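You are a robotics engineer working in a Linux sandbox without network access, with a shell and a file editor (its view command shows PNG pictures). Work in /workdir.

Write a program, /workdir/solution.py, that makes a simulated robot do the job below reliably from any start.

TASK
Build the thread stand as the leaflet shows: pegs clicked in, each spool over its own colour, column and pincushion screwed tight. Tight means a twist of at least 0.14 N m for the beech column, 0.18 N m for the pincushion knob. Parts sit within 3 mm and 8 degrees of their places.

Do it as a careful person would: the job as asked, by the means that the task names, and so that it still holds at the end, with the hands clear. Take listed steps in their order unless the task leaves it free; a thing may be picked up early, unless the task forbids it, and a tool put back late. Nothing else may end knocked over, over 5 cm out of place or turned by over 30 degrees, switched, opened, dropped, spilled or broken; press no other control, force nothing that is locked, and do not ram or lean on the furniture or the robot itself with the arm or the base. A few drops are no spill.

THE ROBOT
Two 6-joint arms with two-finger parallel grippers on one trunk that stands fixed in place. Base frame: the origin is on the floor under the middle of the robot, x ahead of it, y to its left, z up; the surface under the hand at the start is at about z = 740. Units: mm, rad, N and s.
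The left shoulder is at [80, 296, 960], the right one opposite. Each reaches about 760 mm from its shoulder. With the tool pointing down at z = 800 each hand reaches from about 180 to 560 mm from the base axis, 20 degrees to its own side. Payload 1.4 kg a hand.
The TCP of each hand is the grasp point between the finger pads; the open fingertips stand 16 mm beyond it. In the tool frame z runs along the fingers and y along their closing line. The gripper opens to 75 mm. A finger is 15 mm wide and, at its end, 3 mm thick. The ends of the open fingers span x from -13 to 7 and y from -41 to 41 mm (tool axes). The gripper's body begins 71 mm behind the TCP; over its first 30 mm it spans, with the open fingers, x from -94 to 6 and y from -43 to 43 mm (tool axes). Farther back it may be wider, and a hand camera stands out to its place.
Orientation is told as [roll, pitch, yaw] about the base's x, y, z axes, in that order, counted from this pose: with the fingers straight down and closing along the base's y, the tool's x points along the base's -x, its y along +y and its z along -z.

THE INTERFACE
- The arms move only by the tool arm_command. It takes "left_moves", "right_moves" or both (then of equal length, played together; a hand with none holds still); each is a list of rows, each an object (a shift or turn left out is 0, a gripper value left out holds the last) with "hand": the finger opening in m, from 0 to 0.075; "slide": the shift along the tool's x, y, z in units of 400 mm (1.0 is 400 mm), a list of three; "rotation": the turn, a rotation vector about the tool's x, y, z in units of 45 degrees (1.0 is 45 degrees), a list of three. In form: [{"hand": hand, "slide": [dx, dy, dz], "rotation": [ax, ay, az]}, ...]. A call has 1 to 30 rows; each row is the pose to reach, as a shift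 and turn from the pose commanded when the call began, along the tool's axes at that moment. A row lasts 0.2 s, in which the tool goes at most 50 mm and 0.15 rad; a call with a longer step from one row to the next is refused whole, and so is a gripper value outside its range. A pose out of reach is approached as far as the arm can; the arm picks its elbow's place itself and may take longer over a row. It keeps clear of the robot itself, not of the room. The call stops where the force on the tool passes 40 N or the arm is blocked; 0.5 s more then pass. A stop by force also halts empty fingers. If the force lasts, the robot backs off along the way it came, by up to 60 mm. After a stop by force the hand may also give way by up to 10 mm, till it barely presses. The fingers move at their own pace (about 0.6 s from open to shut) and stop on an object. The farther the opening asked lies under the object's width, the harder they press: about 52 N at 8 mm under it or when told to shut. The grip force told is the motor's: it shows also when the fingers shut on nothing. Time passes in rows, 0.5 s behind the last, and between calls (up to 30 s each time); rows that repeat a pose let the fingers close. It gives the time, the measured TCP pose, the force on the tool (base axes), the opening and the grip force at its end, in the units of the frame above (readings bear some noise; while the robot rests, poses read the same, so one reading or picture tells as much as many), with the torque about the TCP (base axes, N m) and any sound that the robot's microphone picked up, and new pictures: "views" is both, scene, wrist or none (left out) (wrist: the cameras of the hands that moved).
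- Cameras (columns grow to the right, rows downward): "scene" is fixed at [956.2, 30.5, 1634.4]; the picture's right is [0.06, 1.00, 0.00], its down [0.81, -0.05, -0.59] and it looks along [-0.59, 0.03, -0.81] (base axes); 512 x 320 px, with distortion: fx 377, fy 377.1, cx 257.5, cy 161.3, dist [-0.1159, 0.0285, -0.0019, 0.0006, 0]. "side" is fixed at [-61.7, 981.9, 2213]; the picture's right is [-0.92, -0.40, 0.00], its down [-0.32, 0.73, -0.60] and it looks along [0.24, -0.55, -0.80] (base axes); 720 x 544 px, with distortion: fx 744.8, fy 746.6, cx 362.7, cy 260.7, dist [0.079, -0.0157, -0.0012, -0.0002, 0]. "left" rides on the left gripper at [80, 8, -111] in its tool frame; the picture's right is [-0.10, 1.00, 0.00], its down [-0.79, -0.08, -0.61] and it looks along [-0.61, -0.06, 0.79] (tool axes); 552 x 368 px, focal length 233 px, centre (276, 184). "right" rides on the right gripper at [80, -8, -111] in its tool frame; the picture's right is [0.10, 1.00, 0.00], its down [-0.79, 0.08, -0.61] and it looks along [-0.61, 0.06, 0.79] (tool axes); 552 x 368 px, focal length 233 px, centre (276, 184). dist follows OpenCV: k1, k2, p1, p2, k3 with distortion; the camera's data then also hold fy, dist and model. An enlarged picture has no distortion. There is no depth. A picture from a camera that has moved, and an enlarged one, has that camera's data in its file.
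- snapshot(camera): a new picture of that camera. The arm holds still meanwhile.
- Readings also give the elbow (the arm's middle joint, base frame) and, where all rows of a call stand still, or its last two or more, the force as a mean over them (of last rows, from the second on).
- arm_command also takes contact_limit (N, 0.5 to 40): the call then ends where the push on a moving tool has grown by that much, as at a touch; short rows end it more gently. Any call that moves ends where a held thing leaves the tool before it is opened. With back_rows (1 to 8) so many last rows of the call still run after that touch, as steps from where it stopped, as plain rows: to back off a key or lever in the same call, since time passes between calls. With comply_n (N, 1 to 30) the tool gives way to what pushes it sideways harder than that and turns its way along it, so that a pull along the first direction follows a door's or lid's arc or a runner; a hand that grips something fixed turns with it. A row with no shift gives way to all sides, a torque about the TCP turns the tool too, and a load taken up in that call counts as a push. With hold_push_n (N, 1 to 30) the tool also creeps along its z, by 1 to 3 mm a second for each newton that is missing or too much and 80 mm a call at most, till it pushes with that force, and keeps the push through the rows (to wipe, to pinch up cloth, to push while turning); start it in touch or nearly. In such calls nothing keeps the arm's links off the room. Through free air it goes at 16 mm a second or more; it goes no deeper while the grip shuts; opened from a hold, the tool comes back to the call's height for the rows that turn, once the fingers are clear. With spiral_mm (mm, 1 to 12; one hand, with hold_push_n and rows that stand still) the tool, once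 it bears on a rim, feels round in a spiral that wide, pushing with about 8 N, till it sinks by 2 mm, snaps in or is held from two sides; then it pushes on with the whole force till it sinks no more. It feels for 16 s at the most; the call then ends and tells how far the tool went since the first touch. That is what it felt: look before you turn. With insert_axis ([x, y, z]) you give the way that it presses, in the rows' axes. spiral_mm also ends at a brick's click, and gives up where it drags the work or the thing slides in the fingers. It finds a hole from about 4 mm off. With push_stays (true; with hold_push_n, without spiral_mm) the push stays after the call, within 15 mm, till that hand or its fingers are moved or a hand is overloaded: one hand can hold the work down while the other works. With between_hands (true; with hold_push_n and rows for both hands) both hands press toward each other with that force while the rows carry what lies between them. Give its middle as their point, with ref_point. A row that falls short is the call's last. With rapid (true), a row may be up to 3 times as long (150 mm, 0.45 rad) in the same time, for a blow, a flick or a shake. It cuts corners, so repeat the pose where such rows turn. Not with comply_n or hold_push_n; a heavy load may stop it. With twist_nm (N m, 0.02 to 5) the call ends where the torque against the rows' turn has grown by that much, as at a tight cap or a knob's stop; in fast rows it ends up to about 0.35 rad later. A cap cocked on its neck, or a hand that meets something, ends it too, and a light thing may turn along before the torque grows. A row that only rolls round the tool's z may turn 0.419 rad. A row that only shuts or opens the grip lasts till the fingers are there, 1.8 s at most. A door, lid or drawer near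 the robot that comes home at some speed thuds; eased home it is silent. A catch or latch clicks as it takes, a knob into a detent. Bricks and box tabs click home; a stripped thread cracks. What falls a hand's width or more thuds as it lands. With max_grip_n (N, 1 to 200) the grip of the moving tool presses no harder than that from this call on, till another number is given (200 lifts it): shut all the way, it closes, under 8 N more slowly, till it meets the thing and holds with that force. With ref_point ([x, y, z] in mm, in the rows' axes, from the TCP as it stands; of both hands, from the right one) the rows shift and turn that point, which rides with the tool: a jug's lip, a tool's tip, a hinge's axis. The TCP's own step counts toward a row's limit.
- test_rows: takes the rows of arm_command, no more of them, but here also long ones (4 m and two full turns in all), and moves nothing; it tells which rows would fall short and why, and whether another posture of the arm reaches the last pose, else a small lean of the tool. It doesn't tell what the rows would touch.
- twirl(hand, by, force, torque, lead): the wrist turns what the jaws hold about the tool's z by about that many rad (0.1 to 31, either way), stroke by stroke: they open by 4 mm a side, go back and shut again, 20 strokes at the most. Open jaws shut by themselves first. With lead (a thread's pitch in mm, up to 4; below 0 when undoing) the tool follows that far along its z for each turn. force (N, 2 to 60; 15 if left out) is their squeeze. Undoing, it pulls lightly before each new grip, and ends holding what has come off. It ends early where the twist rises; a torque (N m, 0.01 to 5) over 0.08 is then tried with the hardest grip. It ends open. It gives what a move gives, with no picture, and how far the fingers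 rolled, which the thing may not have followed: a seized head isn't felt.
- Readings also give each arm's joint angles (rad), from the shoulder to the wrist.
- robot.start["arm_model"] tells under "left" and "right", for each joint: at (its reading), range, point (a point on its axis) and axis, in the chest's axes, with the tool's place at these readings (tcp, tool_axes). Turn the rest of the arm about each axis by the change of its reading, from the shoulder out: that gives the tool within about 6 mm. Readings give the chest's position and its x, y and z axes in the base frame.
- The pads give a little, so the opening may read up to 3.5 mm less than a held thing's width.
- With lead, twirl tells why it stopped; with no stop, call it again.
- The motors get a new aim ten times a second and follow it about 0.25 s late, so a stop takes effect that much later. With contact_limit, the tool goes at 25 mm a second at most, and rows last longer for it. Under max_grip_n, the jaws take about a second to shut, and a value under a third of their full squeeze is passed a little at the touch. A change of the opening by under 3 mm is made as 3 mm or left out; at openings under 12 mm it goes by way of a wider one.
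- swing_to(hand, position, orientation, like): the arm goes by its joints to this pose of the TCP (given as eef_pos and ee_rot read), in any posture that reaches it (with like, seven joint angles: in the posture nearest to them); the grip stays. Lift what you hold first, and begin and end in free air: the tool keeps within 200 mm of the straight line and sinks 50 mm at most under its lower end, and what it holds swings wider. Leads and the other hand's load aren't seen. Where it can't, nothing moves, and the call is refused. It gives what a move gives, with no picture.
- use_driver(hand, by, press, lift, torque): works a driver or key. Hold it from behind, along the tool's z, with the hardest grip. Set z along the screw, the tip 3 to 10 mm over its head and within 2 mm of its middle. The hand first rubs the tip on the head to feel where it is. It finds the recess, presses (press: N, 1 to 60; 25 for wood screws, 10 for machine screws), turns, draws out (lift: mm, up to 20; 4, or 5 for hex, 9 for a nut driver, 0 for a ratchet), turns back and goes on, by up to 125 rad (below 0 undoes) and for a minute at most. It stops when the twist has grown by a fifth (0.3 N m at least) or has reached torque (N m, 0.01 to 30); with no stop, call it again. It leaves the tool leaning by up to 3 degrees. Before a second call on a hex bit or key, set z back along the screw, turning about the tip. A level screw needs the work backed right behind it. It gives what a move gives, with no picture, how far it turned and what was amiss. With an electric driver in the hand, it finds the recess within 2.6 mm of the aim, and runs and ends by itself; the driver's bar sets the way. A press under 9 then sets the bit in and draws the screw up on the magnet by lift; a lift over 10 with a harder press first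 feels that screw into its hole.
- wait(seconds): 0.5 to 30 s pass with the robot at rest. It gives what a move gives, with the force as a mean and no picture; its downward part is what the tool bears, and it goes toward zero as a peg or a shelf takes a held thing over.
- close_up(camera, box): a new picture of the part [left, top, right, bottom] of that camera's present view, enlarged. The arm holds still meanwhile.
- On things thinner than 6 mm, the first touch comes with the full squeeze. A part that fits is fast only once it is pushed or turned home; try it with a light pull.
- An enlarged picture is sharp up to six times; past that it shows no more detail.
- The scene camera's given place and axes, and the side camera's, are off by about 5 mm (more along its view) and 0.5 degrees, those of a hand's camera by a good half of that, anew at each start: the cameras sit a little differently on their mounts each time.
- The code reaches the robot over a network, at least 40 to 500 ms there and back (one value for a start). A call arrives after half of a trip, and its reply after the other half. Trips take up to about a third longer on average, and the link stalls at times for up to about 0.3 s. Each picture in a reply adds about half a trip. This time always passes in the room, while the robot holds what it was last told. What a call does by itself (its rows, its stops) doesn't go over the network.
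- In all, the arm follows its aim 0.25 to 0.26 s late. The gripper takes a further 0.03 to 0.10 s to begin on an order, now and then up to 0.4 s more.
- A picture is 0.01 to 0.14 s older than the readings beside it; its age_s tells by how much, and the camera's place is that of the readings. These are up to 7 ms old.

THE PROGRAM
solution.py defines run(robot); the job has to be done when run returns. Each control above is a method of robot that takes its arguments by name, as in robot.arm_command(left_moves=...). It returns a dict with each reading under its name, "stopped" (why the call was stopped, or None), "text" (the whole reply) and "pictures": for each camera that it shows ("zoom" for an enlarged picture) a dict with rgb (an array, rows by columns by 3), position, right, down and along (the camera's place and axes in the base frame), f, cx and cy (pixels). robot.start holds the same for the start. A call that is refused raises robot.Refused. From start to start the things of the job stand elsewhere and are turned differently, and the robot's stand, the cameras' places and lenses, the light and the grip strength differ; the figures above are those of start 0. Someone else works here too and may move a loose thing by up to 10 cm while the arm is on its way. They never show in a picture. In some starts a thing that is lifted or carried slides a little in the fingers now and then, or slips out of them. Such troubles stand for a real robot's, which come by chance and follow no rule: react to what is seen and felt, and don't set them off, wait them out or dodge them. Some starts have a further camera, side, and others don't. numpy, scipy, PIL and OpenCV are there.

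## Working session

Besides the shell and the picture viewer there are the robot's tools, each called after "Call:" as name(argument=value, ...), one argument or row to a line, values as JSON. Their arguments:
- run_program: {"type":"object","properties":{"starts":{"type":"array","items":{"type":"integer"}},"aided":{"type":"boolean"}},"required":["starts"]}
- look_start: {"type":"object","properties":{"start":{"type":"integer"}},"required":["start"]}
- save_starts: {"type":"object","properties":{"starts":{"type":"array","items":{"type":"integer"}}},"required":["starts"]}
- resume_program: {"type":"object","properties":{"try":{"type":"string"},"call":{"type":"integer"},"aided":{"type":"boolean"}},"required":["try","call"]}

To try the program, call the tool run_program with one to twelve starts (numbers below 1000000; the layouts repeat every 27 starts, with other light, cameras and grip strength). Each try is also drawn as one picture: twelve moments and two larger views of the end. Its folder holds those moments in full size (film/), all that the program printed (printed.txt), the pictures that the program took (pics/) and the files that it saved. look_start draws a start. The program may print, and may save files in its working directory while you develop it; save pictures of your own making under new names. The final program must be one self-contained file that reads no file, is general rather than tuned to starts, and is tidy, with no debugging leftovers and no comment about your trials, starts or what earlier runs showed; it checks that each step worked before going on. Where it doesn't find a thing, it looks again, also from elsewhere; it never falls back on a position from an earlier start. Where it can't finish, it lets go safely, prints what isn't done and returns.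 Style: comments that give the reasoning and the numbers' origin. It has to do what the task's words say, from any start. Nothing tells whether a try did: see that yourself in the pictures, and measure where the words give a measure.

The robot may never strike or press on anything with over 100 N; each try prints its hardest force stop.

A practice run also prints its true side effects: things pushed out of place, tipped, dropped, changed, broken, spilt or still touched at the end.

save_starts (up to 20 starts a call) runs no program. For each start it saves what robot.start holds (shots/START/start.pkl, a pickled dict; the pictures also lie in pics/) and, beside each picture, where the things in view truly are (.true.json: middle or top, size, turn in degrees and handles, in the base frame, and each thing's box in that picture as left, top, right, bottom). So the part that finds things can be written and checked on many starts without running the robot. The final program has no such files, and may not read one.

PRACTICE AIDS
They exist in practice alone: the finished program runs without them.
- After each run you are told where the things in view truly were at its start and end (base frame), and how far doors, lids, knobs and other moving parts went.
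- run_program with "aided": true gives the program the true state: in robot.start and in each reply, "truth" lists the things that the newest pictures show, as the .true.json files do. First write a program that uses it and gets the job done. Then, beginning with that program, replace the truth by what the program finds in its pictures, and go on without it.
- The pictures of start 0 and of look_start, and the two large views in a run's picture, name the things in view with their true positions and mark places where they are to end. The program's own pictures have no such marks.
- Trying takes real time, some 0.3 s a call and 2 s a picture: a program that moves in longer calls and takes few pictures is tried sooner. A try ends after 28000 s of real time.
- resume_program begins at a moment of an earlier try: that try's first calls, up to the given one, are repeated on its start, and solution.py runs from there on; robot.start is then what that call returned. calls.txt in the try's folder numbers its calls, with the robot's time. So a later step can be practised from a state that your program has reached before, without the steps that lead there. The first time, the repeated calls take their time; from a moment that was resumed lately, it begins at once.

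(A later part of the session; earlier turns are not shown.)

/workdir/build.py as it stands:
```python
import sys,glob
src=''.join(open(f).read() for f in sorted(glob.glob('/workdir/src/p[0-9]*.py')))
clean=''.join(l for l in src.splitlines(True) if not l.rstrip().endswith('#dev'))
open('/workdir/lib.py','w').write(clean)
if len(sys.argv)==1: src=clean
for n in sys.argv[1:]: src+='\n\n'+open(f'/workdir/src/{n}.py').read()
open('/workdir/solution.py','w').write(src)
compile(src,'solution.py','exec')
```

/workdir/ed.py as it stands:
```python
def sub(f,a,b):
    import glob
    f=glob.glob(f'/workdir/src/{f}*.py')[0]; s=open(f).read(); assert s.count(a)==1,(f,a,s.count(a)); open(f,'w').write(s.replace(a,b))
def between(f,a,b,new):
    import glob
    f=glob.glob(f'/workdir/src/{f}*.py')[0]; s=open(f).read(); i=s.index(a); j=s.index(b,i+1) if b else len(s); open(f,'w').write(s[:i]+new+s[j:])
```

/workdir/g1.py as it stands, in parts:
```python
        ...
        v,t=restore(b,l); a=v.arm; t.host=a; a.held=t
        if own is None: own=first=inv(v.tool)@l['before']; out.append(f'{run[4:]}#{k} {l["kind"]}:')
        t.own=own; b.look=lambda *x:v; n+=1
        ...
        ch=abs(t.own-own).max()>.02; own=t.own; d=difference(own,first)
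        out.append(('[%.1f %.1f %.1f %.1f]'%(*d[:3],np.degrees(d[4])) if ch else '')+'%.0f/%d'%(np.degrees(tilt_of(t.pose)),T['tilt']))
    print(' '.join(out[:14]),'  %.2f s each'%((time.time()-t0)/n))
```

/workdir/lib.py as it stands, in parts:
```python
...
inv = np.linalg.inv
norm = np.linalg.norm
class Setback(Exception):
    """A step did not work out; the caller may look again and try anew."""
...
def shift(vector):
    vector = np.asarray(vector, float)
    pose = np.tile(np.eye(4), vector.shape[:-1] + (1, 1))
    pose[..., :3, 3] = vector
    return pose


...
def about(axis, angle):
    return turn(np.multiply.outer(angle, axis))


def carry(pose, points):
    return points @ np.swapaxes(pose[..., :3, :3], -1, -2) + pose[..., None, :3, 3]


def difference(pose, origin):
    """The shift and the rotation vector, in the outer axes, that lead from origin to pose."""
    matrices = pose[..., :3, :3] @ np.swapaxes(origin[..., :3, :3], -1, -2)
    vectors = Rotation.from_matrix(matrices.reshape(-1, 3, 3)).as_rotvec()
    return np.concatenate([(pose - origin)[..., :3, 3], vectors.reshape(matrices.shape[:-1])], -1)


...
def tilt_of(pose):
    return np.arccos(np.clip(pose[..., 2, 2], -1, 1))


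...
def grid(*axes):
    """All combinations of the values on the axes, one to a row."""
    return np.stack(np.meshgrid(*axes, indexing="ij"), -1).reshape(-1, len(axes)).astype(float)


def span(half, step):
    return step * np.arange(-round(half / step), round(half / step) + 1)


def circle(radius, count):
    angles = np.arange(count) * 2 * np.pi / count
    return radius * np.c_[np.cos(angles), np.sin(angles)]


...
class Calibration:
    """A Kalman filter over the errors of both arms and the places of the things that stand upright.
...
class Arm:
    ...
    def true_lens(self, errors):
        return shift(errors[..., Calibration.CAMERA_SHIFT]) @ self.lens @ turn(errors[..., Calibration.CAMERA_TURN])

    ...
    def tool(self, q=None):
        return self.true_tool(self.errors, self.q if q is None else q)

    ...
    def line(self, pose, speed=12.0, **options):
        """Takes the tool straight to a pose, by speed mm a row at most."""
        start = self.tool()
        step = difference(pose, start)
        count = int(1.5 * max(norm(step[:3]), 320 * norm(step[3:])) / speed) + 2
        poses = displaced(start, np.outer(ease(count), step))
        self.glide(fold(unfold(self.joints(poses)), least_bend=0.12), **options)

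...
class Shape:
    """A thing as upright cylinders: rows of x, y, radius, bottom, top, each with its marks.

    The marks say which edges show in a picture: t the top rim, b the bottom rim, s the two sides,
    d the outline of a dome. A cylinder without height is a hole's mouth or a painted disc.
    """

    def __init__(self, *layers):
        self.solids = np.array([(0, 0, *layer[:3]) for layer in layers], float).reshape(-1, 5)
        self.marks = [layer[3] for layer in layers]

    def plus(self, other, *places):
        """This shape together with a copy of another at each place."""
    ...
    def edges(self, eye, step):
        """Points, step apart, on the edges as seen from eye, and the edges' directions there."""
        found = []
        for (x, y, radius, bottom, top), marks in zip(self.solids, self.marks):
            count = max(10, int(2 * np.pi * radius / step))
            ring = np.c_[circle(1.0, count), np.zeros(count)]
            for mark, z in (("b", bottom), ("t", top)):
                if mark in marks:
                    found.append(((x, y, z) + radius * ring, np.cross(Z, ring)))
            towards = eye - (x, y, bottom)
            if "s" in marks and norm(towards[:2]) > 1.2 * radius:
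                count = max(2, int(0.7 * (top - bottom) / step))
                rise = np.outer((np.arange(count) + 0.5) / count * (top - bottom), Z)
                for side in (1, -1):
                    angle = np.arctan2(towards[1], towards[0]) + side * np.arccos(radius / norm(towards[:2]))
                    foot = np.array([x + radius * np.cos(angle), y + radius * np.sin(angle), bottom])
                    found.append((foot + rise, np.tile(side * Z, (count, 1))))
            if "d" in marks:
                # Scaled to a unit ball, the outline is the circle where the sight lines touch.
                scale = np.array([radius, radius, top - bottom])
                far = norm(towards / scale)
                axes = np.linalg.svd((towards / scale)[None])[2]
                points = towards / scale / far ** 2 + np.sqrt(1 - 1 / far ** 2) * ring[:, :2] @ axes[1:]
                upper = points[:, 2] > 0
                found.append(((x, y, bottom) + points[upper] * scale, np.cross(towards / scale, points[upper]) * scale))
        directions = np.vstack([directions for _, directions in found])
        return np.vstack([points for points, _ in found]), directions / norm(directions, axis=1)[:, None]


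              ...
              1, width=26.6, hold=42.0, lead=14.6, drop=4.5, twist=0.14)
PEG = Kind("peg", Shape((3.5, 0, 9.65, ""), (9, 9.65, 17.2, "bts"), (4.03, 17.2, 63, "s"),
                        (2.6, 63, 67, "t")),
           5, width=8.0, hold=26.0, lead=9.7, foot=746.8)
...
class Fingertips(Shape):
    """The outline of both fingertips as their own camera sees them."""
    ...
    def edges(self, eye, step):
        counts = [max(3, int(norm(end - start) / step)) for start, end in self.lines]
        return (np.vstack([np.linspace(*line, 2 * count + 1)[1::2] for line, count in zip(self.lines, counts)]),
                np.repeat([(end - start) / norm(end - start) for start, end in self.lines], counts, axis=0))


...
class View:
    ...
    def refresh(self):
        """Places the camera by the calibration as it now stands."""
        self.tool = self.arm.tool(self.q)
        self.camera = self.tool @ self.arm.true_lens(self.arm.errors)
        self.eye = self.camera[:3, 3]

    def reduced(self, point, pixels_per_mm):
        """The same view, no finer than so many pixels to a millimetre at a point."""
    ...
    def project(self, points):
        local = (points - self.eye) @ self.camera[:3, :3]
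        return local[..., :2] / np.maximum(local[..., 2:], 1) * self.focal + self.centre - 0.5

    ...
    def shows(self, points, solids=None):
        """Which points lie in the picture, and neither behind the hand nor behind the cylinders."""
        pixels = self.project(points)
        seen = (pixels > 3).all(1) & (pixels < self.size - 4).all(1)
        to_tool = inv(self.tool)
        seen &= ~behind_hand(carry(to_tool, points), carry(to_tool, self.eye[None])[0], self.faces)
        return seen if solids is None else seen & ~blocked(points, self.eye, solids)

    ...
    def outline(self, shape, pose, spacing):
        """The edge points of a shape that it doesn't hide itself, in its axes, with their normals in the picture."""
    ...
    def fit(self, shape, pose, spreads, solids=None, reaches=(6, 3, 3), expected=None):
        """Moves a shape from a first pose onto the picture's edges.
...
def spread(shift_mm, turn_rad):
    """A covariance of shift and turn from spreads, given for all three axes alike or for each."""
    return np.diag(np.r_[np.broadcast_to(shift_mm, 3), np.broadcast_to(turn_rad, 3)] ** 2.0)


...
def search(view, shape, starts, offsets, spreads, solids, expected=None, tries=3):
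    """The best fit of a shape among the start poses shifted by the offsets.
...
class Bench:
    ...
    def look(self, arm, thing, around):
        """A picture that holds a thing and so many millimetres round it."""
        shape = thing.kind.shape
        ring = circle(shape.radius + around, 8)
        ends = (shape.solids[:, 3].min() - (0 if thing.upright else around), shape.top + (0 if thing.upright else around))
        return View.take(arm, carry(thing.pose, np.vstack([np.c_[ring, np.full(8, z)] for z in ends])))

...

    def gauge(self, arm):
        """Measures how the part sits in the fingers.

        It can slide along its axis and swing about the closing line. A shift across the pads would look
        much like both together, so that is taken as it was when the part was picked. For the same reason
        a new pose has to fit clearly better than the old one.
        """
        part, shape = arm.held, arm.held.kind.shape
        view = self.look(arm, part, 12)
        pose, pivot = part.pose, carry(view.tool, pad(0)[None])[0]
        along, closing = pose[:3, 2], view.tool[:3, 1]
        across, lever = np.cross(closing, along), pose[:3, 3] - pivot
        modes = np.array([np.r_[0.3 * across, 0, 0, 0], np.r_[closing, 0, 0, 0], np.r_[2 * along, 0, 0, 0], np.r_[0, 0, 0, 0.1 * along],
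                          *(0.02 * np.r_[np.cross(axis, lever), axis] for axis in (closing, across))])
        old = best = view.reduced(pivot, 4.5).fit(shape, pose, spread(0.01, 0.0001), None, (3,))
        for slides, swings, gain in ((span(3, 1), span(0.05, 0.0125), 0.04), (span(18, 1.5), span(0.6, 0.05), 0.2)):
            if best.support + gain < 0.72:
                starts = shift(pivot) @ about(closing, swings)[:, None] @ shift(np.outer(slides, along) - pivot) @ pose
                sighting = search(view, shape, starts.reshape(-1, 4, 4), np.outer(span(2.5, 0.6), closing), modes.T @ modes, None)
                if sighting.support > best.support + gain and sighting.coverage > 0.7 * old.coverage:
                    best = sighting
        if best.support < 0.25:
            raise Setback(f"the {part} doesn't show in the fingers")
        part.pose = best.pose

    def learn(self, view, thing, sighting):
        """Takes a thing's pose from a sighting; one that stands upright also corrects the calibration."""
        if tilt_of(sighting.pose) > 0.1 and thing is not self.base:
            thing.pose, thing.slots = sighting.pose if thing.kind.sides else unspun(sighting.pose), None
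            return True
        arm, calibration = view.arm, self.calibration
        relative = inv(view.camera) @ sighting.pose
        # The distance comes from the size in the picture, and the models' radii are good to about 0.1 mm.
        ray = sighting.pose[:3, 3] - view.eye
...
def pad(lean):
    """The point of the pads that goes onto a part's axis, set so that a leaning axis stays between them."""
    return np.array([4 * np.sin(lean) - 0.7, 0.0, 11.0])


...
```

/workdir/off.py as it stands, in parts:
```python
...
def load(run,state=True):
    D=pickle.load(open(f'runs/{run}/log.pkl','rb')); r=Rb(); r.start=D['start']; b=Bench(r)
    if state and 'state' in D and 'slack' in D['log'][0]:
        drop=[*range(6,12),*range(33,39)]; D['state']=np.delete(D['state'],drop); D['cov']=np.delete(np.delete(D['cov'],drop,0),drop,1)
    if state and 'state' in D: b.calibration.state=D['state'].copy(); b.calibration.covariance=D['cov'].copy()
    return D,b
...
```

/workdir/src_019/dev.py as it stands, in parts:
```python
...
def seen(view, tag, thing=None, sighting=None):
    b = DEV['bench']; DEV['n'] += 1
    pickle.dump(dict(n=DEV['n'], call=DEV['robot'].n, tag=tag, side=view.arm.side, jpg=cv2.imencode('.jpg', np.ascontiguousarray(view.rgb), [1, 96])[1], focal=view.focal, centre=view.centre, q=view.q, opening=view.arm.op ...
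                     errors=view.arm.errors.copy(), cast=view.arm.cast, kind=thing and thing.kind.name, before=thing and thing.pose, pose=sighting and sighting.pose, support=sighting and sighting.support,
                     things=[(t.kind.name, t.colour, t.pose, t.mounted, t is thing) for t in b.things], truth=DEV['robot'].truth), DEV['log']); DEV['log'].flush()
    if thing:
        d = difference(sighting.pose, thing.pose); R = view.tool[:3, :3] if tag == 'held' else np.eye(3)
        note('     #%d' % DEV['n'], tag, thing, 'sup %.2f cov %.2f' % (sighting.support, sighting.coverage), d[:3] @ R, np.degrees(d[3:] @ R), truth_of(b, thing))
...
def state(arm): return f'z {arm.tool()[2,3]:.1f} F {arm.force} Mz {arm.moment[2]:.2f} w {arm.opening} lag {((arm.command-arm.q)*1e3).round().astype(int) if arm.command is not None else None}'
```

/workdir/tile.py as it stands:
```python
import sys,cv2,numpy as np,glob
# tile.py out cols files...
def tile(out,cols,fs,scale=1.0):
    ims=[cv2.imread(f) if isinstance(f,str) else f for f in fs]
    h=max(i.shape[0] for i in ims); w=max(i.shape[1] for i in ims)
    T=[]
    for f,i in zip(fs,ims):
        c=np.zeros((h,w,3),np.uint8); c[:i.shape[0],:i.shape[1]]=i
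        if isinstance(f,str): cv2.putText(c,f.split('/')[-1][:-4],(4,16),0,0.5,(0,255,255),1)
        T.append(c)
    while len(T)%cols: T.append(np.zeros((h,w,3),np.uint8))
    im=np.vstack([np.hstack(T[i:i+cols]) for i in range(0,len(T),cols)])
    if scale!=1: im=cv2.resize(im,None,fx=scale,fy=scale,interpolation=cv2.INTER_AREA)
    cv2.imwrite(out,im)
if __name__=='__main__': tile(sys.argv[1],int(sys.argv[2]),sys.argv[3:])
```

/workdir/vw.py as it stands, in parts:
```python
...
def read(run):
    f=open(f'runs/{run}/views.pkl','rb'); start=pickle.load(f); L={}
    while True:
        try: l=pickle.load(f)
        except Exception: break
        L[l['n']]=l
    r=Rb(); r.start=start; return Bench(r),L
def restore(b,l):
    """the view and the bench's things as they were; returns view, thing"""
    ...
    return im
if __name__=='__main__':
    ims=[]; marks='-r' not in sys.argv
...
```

```bash
cd /workdir && cat > e.py <<'EOF'
from ed import *
between('p5','    def gauge(self, arm):','    def learn(self, view','''    def gauge(self, arm):
        """Measures how the part sits in the fingers.

        It can slide along its axis and swing about the closing line. A shift across the pads would look
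        much like both together, so that is taken as it was when the part was picked. For the same reason
        a new pose has to fit clearly better than the old one.
        """
        part, shape = arm.held, arm.held.kind.shape
        view = self.look(arm, part, 12)
        pose, pivot = part.pose, carry(view.tool, pad(0)[None])[0]
        along, closing = pose[:3, 2], view.tool[:3, 1]
        across, lever = np.cross(closing, along), pose[:3, 3] - pivot
        modes = np.array([np.r_[0.3 * across, 0, 0, 0], np.r_[0.3 * closing, 0, 0, 0], np.r_[2 * along, 0, 0, 0],
                          np.r_[0, 0, 0, 0.1 * along], 0.02 * np.r_[np.cross(closing, lever), closing],
                          0.002 * np.r_[np.cross(across, lever), across]])
        old = best = view.reduced(pivot, 4.5).fit(shape, pose, spread(0.01, 0.0001), None, (3,))
        for slides, swings, gain in ((span(3, 1), span(0.05, 0.0125), 0.04), (span(18, 1.5), span(0.6, 0.05), 0.2)):
            if best.support + gain < 0.72:
                starts = shift(pivot) @ about(closing, swings)[:, None] @ shift(np.outer(slides, along) - pivot) @ pose
                sighting = search(view, shape, starts.reshape(-1, 4, 4), np.zeros((1, 3)), modes.T @ modes, None)
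                if sighting.support > best.support + gain and sighting.coverage > 0.7 * old.coverage:
                    best = sighting
        seen(view, "held", part, best)  #dev
        if best.support < 0.25:
            raise Setback(f"the {part} doesn't show in the fingers")
        part.pose = best.pose

''')
EOF
python3 e.py && python3 build.py && cat > g5.py <<'EOF'
from vw import *
# replay the gauge on logged held views, with the camera tied to the fingertips afterwards
def tie(b,L):
    shown={}
    for side in ('left','right'):
        got=[]
        for k,l in L.items():
            if l['side']!=side or l['tag'] not in('spot','base') or l['opening']<20: continue
            v,t=restore(b,l); a=v.arm; sh=Fingertips(a.opening); pts=carry(v.tool,sh.edges(None,2)[0]); v.faces=[]
            if v.shows(pts).mean()<.8 or v.focal<400: continue
            offsets = grid(span(7, 1.25), span(7, 1.25), span(12, 3)) @ v.camera[:3, :3].T
            s=search(v,sh,[v.tool],offsets,spread(5,.005),None)
            if s.support>.6: got.append(carry(inv(v.camera)@s.pose,pad(0)[None])[0])
            if len(got)>=6: break
        if got: shown[side]=np.median(got,0); print(side,len(got),np.std(got,0).round(2))
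    return shown
def retied(b,l,shown):
    v,t=restore(b,l); a=v.arm; old=v.camera
    if l['side'] in shown:
        b.calibration.state[a.slots[Calibration.CAMERA_SHIFT]]+=pad(0)-carry(a.true_lens(a.errors),shown[l['side']][None])[0]; v.refresh()
    return v,t,v.camera@inv(old)
if __name__=='__main__':
  for run in sys.argv[2:]:
    b,L=read(run); own=None; out=[]; t0=time.time(); n=0
    f=f'v/tie_{run}.pkl'
    if not os.path.exists(f): pickle.dump(tie(b,L),open(f,'wb'))
    shown=pickle.load(open(f,'rb'))
    for k,l in L.items():
        if l['tag'] in('spot','confirm'): 
            if out: print(' '.join(out[:14]))
            own=None; out=[]
        if l['tag']!='held' or l['kind'] not in sys.argv[1] or len(out)>14: continue
        v,t,D=retied(b,l,shown); a=v.arm; t.host=a; a.held=t
        if own is None: own=first=inv(v.tool)@D@l['before']; own[1,3]=0; out.append(f'{run[4:]}#{k} {l["kind"]}:')
        t.own=own; b.look=lambda *x:v; n+=1
        try: b.gauge(a)
        except Setback: out.append('LOST'); continue
        T=min([x for x in l['truth'] if l['kind'][:3] in x['name'] or l['kind']=='spool' and 'cotton' in x['name']],key=lambda x:norm(np.array(x['centre'])-t.middle))
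        ch=abs(t.own-own).max()>.02; own=t.own; d=difference(own,first)
        out.append(('[%.1f %.1f %.1f %.1f]'%(*d[:3],np.degrees(d[4])) if ch else '')+'%.0f/%d'%(np.degrees(tilt_of(t.pose)),T['tilt']))
    print(' '.join(out[:14]),'  %.2f s each'%((time.time()-t0)/n))
EOF
grep -n "import" off.py; timeout 550 python3 g5.py peg 019_start0 019_start12 019_start20
```

```text
1:from lib import *
2:import lib,pickle,time,json,glob
3:from tile import tileTraceback (most recent call last):
  File "/workdir/g5.py", line 26, in <module>
    if not os.path.exists(f): pickle.dump(tie(b,L),open(f,'wb'))
           ^^
NameError: name 'os' is not defined. Did you forget to import 'os'?
```

```bash
cd /workdir && sed -i '1a import os' g5.py && timeout 550 python3 g5.py peg 019_start0 019_start12 019_start20
```

```text
left 6 [0.03 0.14 0.42]
start0#53 peg: [1.1 -0.1 -1.5 2.9]3/1 [-0.2 -0.3 -0.5 -0.2]6/5 [0.9 -0.4 -1.2 2.6]2/4 [0.9 -0.4 -1.5 2.8]1/3 1/3 [0.7 -0.3 -1.5 2.4]1/3 [1.8 -0.3 -2.0 5.0]1/3 2/3 5/1 5/1 5/1 5/1 6/1
start0#415 peg: [-0.4 -0.2 -0.4 -0.6]0/0 [-0.6 -0.5 -0.8 -1.1]4/4 [0.7 -0.5 -1.7 1.8]1/4 1/4 14/12 15/11 15/10 [-1.3 -0.4 -0.8 -2.3]11/10 5/4 LOST 1/1 [-2.7 -0.2 -0.7 -5.4]5/6 [-3.2 -0.2 -0.4 -6.6]5/6
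   0.47 s each
left 6 [0.02 0.03 0.28]
right 6 [0.06 0.03 0.37]
start12#46 peg: [-0.2 -0.2 0.2 -0.4]1/1 3/3 0/1 1/2 1/1 3/3 [1.4 -0.1 -3.1 3.1]1/2 2/5 3/5 2/5 [1.7 -0.0 -3.2 3.7]5/8 5/8 [0.1 -0.0 -1.4 -0.1]9/9
start12#331 peg: [0.0 -0.2 0.4 -0.2]1/1 3/3 1/1 1/2
start12#346 peg: [-0.2 -0.2 0.1 -0.6]1/0 3/2 [-0.1 -0.2 0.1 -0.3]2/2 [-0.0 -0.2 -2.5 -0.3]2/1 [-0.1 -0.2 -2.6 -0.5]3/2 2/2 [-0.1 -0.2 -2.8 -0.6]4/3 2/1 4/3 [0.1 -0.2 -2.8 -0.3]2/2 2/1 2/1 2/1
start12#386 peg: [-0.1 -0.2 -0.2 -0.4]1/1 3/2 2/2 3/2 2/2 1/0
start12#402 peg: [-0.0 -0.2 0.5 -0.2]1/1 [-0.1 -0.4 0.5 -0.3]3/2 1/0
   0.22 s each
left 6 [0.02 0.02 0.39]
right 6 [0.02 0.12 0.49]
start20#47 peg: [0.5 -0.2 -1.0 1.6]1/0 [-0.6 -0.2 0.3 -1.1]5/3 3/1 2/1 1/0 2/1 1/1 2/1
start20#67 peg: [0.8 -0.1 -1.4 2.6]3/1 1/4 3/0 3/0 4/1
start20#81 peg: [-0.6 -0.2 -0.3 -1.2]2/1 2/1 [0.8 -0.1 -1.7 2.1]2/1 26/24 [-0.6 -0.1 -0.2 -1.3]22/24 22/24 10/11 11/12 9/11 [-0.6 -0.2 -0.1 -1.4]9/7 9/7 21/22 21/22
start20#113 peg: [1.4 -0.1 -1.9 2.8]3/1 [1.8 -0.0 -2.0 3.7]2/3 5/1
start20#126 peg: [-0.1 -0.2 0.3 -0.4]1/0 [0.0 -0.2 0.3 -0.3]3/2 2/2 1/2 1/2 1/2 2/2 1/2
   0.33 s each
```

```bash
cd /workdir && cat > g6.py <<'EOF'
from g5 import *
ims=[]
for run,k in (('019_start0',53),('019_start20',67),('019_start20',113),('019_start20',126)):
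    b,L=read(run); shown=pickle.load(open(f'v/tie_{run}.pkl','rb')); l=L[k]
    v,t,D=retied(b,l,shown); a=v.arm; own=inv(v.tool)@D@l['before']; own[1,3]=0
    t.host=a; a.held=t; t.own=own; P0=t.pose; b.look=lambda *x:v; b.gauge(a)
    sc=3.0
    raw=cv2.resize(np.clip(255*(v.rgb[...,::-1]/255.)**0.6,0,255).astype(np.uint8),None,fx=sc,fy=sc,interpolation=cv2.INTER_CUBIC); im=raw.copy()
    for P,c in ((P0,(0,0,255)),(t.pose,(0,255,0))):
        s=v.reduced(P[:3,3],4.5).fit(PEG.shape,P,spread(.01,1e-4),None,(3,)); print(k,'%.2f %.2f'%(s.support,s.coverage),v.focal)
        pts,_=v.outline(PEG.shape,P,2); pts=carry(P,pts)
        for w in v.project(pts[v.shows(pts)]): cv2.circle(im,tuple(np.round((w+.5)*sc-.5).astype(int)),1,c,-1)
    w=v.project(pts)*sc; x0,y0=(w.min(0)-30).astype(int); 
    ims+= [raw[y0:y0+640,x0:x0+190],im[y0:y0+640,x0:x0+190]]
tile('v/m.png',8,ims)
EOF
python3 g6.py
```

```text
53 0.21 0.49 756.7
53 0.52 0.49 756.7
67 0.22 0.51 695.4
67 0.55 0.50 695.4
113 0.33 0.54 789.2
113 0.52 0.53 789.2
126 0.36 0.52 772.6
126 0.58 0.54 772.6
```

View /workdir/v/m.png

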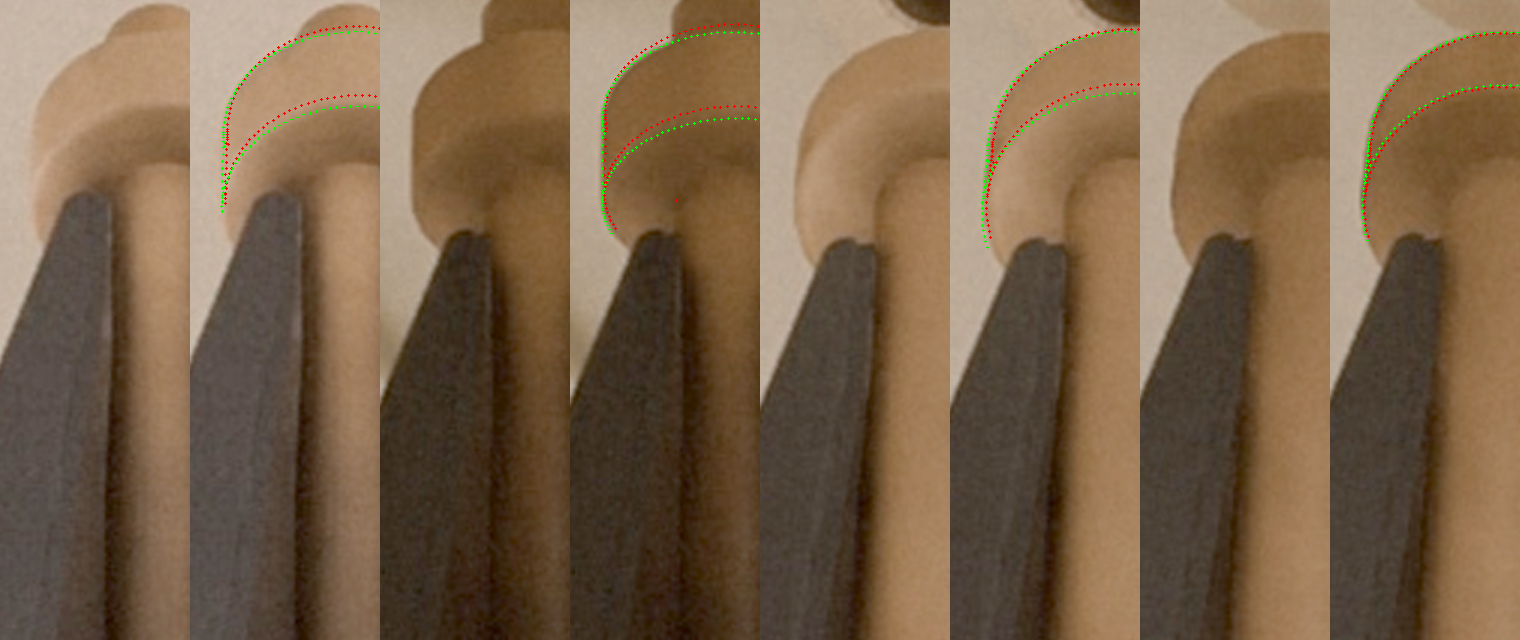

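```bash
cd /workdir && sed -i 's/sc=3.0/sc=2.0/; s/ims+= .*/ims+= [raw[y0:y0+740,x0:x0+240],im[y0:y0+740,x0:x0+240]]/; s/,(.019_start20.,126))/)/; s/tile(.v.m.png.,8/tile("v\/m.png",6/' g6.py && python3 g6.py
```

```text
53 0.21 0.49 756.7
53 0.52 0.49 756.7
67 0.22 0.51 695.4
67 0.55 0.50 695.4
113 0.33 0.54 789.2
113 0.52 0.53 789.2
```

View /workdir/v/m.png

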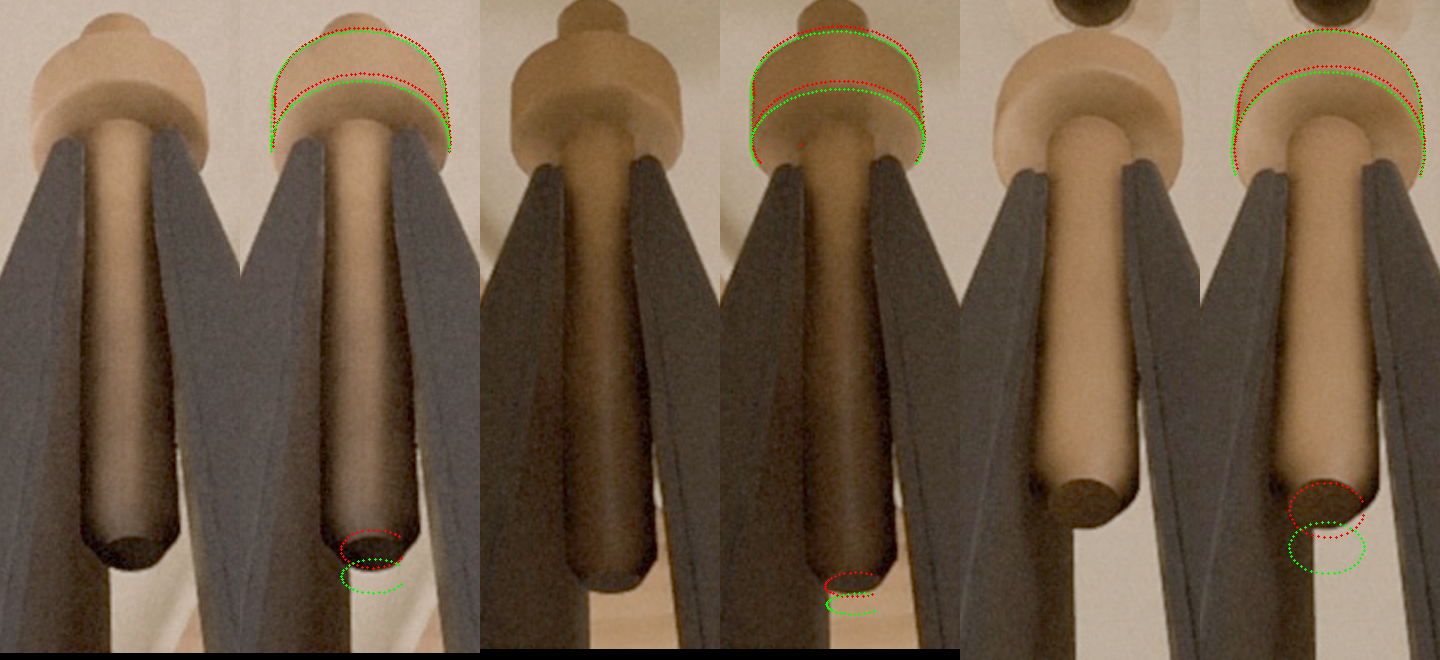

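```bash
cd /workdir && cat > e.py <<'EOF'
from ed import *
sub('p3','''    The marks say which edges show in a picture: t the top rim, b the bottom rim, s the two sides,
    d the outline of a dome. A cylinder without height is a hole's mouth or a painted disc.''','''    The marks say which edges show in a picture: t the top rim, f only its far half (a rounded rim shows
    no edge on its near side), b the bottom rim, s the two sides, d the outline of a dome. A cylinder
    without height is a hole's mouth or a painted disc.''')
sub('p3','''            for mark, z in (("b", bottom), ("t", top)):
                if mark in marks:
                    found.append(((x, y, z) + radius * ring, np.cross(Z, ring)))
            towards = eye - (x, y, bottom)
''','''            towards = eye - (x, y, bottom)
            for mark, z, arc in (("b", bottom, ring), ("t", top, ring), ("f", top, ring[ring @ towards < radius])):
                if mark in marks:
                    found.append(((x, y, z) + radius * arc, np.cross(Z, arc)))
''')
sub('p3','(9, 9.65, 17.2, "bts")','(9, 9.65, 17.2, "bfs")')
sub('p3','(2.6, 63, 67, "t")','(2.45, 63, 67, "t")')
EOF
python3 e.py && python3 build.py && timeout 550 python3 g5.py peg 019_start0 019_start12 019_start20; python3 g6.py
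```

```text
start0#53 peg: [-0.0 -0.2 -0.4 0.2]1/1 [-0.1 -0.2 -0.4 0.1]5/5 [0.0 -0.2 -0.4 0.2]4/4 [-0.1 -0.2 -0.8 0.1]4/3 3/3 [-0.1 -0.3 -0.9 0.0]4/3 4/3 3/3 1/1 1/1 1/1 [-0.2 -0.4 -0.9 -0.3]1/1 1/1
start0#415 peg: [-0.5 -0.2 -0.5 -0.8]0/0 [-0.5 -0.3 -0.5 -0.6]3/4 4/4 [-0.5 -0.3 -0.4 -0.7]4/4 12/12 [-1.3 -0.2 -0.7 -2.2]11/11 [-2.8 -0.1 2.0 -5.5]8/10 [-3.7 -0.0 1.0 -7.2]6/10 [-1.8 -0.0 -1.2 -3.3]4/4 [-1.8 -0.1 -1.5 -3.6]1/1 1/1 [-0.6 -0.2 -3.1 -0.6]8/6 8/6
   0.28 s each
start12#46 peg: [-0.2 -0.2 0.3 -0.3]1/1 3/3 0/1 1/2 1/1 3/3 [-0.2 -0.1 -1.4 -0.3]3/2 6/5 6/5 5/5 9/8 9/8 [-0.2 -0.1 -1.6 -0.6]10/9
start12#331 peg: [-0.0 -0.2 0.4 -0.3]1/1 [0.0 -0.1 0.5 -0.2]3/3 1/1 1/2
start12#346 peg: [-0.2 -0.2 -0.1 -0.5]1/0 3/2 [-0.1 -0.2 -0.3 -0.6]2/2 [0.0 -0.2 -3.0 -0.7]2/1 [0.1 -0.1 -3.3 -0.8]3/2 [0.2 -0.2 -3.0 -0.4]2/2 3/3 2/1 3/3 [0.2 -0.1 -3.3 -0.5]3/2 2/1 2/1 2/1
start12#386 peg: [-0.2 -0.2 0.1 -0.4]1/1 3/2 2/2 3/2 2/2 1/0
start12#402 peg: [-0.1 -0.2 0.6 -0.2]1/1 3/2 1/0
   0.06 s each
start20#47 peg: [-0.8 -0.2 0.3 -1.6]2/0 [-0.7 -0.3 0.4 -1.5]5/3 3/1 2/1 [-0.6 -0.3 0.4 -1.1]1/0 2/1 [-0.6 -0.3 0.5 -1.1]1/1 [-0.7 -0.3 0.5 -1.2]2/1
start20#67 peg: [0.7 -0.1 -1.3 2.5]3/1 [-0.6 -0.2 0.2 -0.9]5/4 [-0.8 -0.3 0.2 -1.2]1/0 1/0 0/1
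start20#81 peg: [-0.6 -0.2 -0.1 -1.1]1/1 [-0.7 -0.2 -0.1 -1.3]2/1 2/1 23/24 22/24 22/24 10/11 [-0.8 -0.1 -0.2 -1.3]11/12 9/11 [-0.5 -0.2 -0.0 -0.9]9/7 9/7 [0.4 -0.1 -1.1 1.2]24/22 [1.0 -0.1 -1.7 2.8]25/22
start20#113 peg: [-0.3 -0.2 0.1 -0.7]0/1 4/3 1/1
start20#126 peg: [-0.2 -0.2 0.4 -0.6]1/0 3/2 2/2 [-0.1 -0.2 0.3 -0.5]1/2 1/2 1/2 2/2 1/2
   0.14 s each
53 0.25 0.39 756.7
53 0.69 0.40 756.7
67 0.28 0.41 695.4
67 0.65 0.40 695.4
113 0.34 0.45 789.2
113 0.73 0.44 789.2
```

View /workdir/v/m.png

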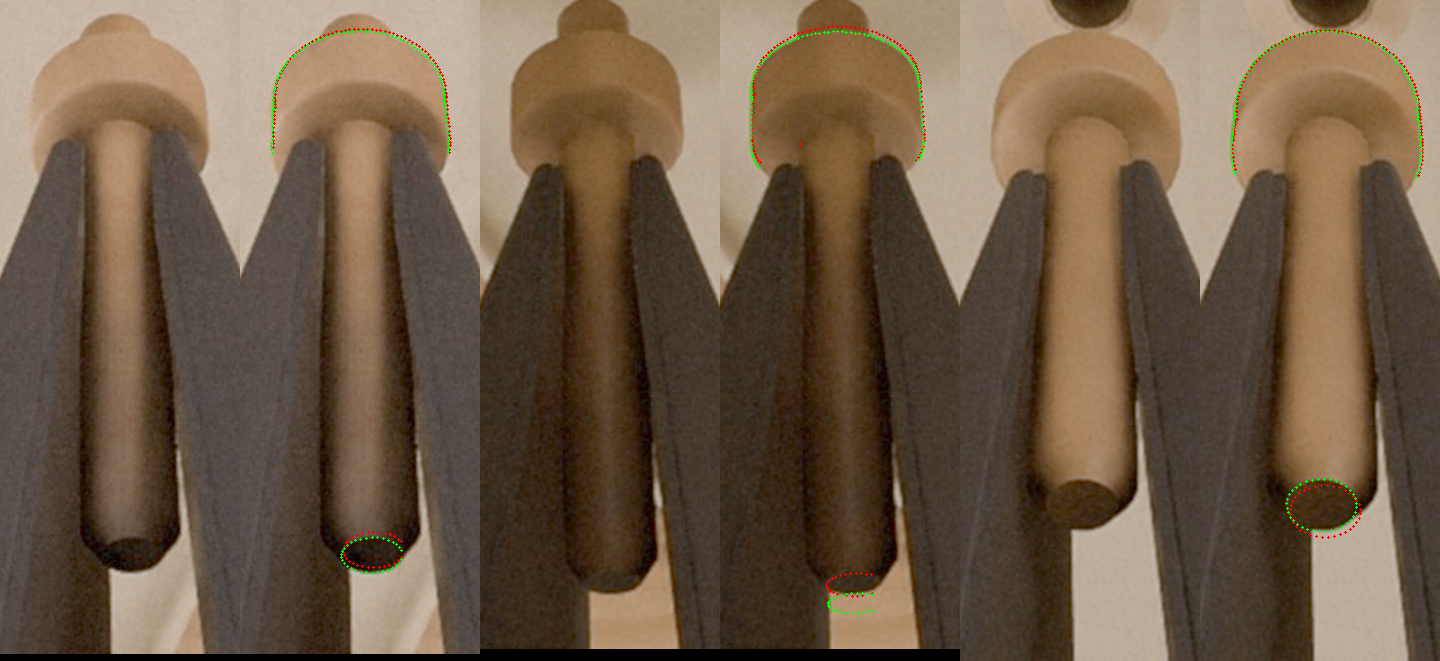

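```bash
cd /workdir && sed -i 's/(2.45, 63, 67, "t")/(2.45, 63, 67, "f")/' src/p3*.py && python3 build.py && timeout 550 python3 g5.py peg 019_start0 019_start12 019_start20;  timeout 550 python3 g5.py spool,bobbin,shelf,column 019_start0 019_start12 019_start20
```

```text
start0#53 peg: [-0.0 -0.2 -0.4 0.0]1/1 [-0.1 -0.3 -0.5 -0.2]6/5 [-0.1 -0.4 -0.6 -0.3]5/4 [0.0 -0.3 -0.9 0.1]4/3 3/3 [-0.1 -0.3 -0.9 -0.0]4/3 [-0.1 -0.3 -0.9 -0.1]4/3 3/3 1/1 1/1 [0.9 -0.3 -1.9 2.2]2/1 [1.5 -0.3 -2.5 3.7]3/1 5/1
start0#415 peg: [-0.5 -0.2 -0.5 -0.8]0/0 [-0.7 -0.5 -0.8 -1.4]4/4 [-0.5 -0.5 -0.9 -1.2]4/4 4/4 [0.8 -0.4 -2.1 1.8]14/12 [-0.6 -0.4 -1.2 -1.1]12/11 12/10 [-1.5 -0.4 -1.2 -2.8]10/10 [-1.5 -0.5 -1.2 -2.9]4/4 [-1.6 -0.4 -1.4 -3.1]1/1 1/1 [-1.0 -0.3 -2.7 -1.6]8/6 8/6
   0.31 s each
start12#46 peg: [-0.2 -0.2 0.1 -0.5]1/1 [-0.2 -0.1 0.0 -0.6]3/3 [-0.1 -0.1 0.2 -0.3]0/1 1/2 1/1 3/3 [-0.1 -0.1 -1.8 -0.7]3/2 [-0.1 -0.1 -1.6 -0.4]6/5 6/5 5/5 9/8 9/8 9/9
start12#331 peg: [0.0 -0.2 0.3 -0.2]1/1 [0.0 -0.1 0.4 -0.2]3/3 1/1 [0.1 -0.2 0.3 -0.2]1/2
start12#346 peg: [-0.2 -0.2 -0.1 -0.6]1/0 3/2 [-0.1 -0.2 0.0 -0.3]2/2 [-0.1 -0.2 -2.4 -0.2]1/1 [-0.2 -0.2 -2.8 -0.7]3/2 [-0.0 -0.2 -2.9 -0.4]2/2 3/3 2/1 3/3 3/2 2/1 2/1 2/1
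start12#386 peg: [-0.2 -0.2 0.1 -0.4]1/1 3/2 2/2 3/2 2/2 1/0
start12#402 peg: [-0.1 -0.2 0.5 -0.3]1/1 [-0.1 -0.4 0.5 -0.3]3/2 [-0.0 -0.2 0.4 -0.3]1/0
   0.06 s each
start20#47 peg: [-0.8 -0.2 0.4 -1.7]2/0 5/3 3/1 [-0.8 -0.3 0.4 -1.7]2/1 2/0 3/1 2/1 3/1
start20#67 peg: [-0.9 -0.2 0.1 -1.6]2/1 6/4 [-0.7 -0.3 0.1 -1.3]1/0 1/0 0/1
start20#81 peg: [-0.8 -0.2 -0.2 -1.6]2/1 [-0.6 -0.2 -0.1 -1.2]2/1 2/1 23/24 23/24 23/24 10/11 11/12 9/11 9/7 9/7 [0.6 -0.1 -1.4 1.8]24/22 24/22
start20#113 peg: [-0.3 -0.2 0.1 -0.8]0/1 4/3 1/1
start20#126 peg: [-0.3 -0.2 0.4 -0.6]1/0 [-0.1 -0.2 0.3 -0.5]3/2 2/2 1/2 1/2 1/2 2/2 1/2
   0.14 s each
start0#24 column: [-0.7 0.1 0.3 -1.1]1/1 3/2 1/0
   0.12 s each
start12#27 column: [-0.9 0.3 -1.0 -1.3]1/1 [-0.6 0.3 -0.3 -0.7]3/2 1/0
start12#412 spool: [-0.1 -0.0 -0.0 0.1]0/0 4/3 1/1
start12#424 spool: 1/1 3/3 2/2
start12#436 spool: [-0.1 0.0 -0.3 0.2]0/0 [-1.8 -0.0 -0.4 -2.8]6/6 2/2
start12#450 spool: [-0.1 0.0 -0.0 -0.0]0/0 3/3 1/1
start12#491 spool: 1/1 [-0.4 0.0 0.2 -1.6]4/4 1/1
start12#504 shelf: [0.1 -0.1 -0.2 -0.3]1/1 2/2 2/1 1/1
start12#519 bobbin: [0.0 0.0 -0.4 0.6]0/0 2/3 1/1
start12#565 bobbin: [0.1 0.0 -0.0 0.2]0/0 3/3 1/1
   0.12 s each
start20#23 column: [-0.2 0.1 0.5 -0.6]1/1 [-0.2 0.1 0.4 -0.7]2/1 1/0
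start20#146 spool: [0.3 0.1 -0.4 0.1]0/1 2/2 1/1 1/1 0/0 0/0 0/0
start20#203 spool: [-0.3 0.1 -0.5 -0.1]1/1 2/2 1/1
start20#217 spool: [0.3 0.0 -0.0 -0.1]1/0 2/2 1/1
start20#230 spool: [0.2 -0.0 -0.1 0.0]1/1 3/3 1/1
start20#245 spool: [-0.1 -0.1 -0.0 -0.0]0/0 3/3 1/1   0.10 s each
```

```bash
cd /workdir && sed -i 's/(2.45, 63, 67, "f")/(2.45, 63, 67, "tf")/' src/p3*.py && python3 build.py && timeout 550 python3 g5.py peg 019_start0 019_start12 019_start20 | cut -c1-330
```

```text
start0#53 peg: [-0.0 -0.2 -0.4 0.2]1/1 [-0.1 -0.2 -0.5 -0.0]6/5 [0.0 -0.2 -0.4 0.1]4/4 [-0.0 -0.2 -0.7 0.2]4/3 3/3 [-0.1 -0.3 -0.8 0.1]4/3 4/3 3/3 1/1 1/1 1/1 [-0.2 -0.4 -0.8 -0.2]1/1 1/1
start0#415 peg: [-0.5 -0.2 -0.5 -0.8]0/0 [-0.5 -0.3 -0.5 -0.7]3/4 4/4 [-0.6 -0.2 -0.5 -0.9]4/4 12/12 [-1.7 -0.0 -1.2 -3.0]10/11 10/10 [-1.7 -0.0 -1.2 -3.1]10/10 4/4 [-1.7 -0.1 -1.2 -3.1]1/1 1/1 [-3.3 -0.1 -0.0 -6.2]5/6 5/6
   0.24 s each
start12#46 peg: [-0.2 -0.2 0.3 -0.3]1/1 [-0.2 -0.1 0.3 -0.4]3/3 0/1 1/2 1/1 3/3 [-0.1 -0.1 -1.6 -0.5]3/2 6/5 6/5 5/5 9/8 [-0.1 -0.1 -1.5 -0.4]9/8 10/9
start12#331 peg: [-0.0 -0.2 0.4 -0.3]1/1 [0.0 -0.1 0.4 -0.2]3/3 1/1 [0.1 -0.2 0.3 -0.2]1/2
start12#346 peg: [-0.2 -0.2 -0.1 -0.6]1/0 [-0.1 -0.2 -0.2 -0.6]3/2 2/2 [0.0 -0.2 -2.9 -0.6]2/1 [0.0 -0.2 -3.0 -0.6]3/2 [0.1 -0.2 -3.1 -0.5]2/2 3/3 2/1 [0.1 -0.2 -3.1 -0.5]3/3 3/2 2/1 2/1 2/1
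start12#386 peg: [-0.2 -0.2 0.0 -0.5]1/1 3/2 2/2 3/2 2/2 1/0
start12#402 peg: [-0.1 -0.2 0.5 -0.2]1/1 3/2 1/0
   0.07 s each
start20#47 peg: [-0.8 -0.2 0.3 -1.6]2/0 5/3 [-0.7 -0.3 0.4 -1.5]3/1 2/1 [-0.6 -0.3 0.5 -1.1]1/0 2/1 1/1 [-0.8 -0.4 0.5 -1.4]3/1
start20#67 peg: [-0.8 -0.2 0.1 -1.5]2/1 6/4 [-0.7 -0.3 0.1 -1.4]1/0 1/0 0/1
start20#81 peg: [-0.7 -0.2 -0.1 -1.3]2/1 [-0.6 -0.2 0.1 -0.9]2/1 [-0.9 -0.2 -0.1 -1.6]2/1 [-0.7 -0.1 -0.1 -1.2]23/24 22/24 22/24 10/11 11/12 9/11 [-0.5 -0.2 0.0 -0.9]9/7 9/7 [0.3 -0.1 -1.0 1.1]24/22 [-0.6 -0.1 -0.1 -1.1]21/22
start20#113 peg: [-0.3 -0.2 0.1 -0.7]0/1 4/3 1/1
start20#126 peg: [-0.2 -0.2 0.5 -0.5]1/0 3/2 2/2 [-0.1 -0.2 0.4 -0.4]1/2 1/2 1/2 2/2 1/2
   0.15 s each
```

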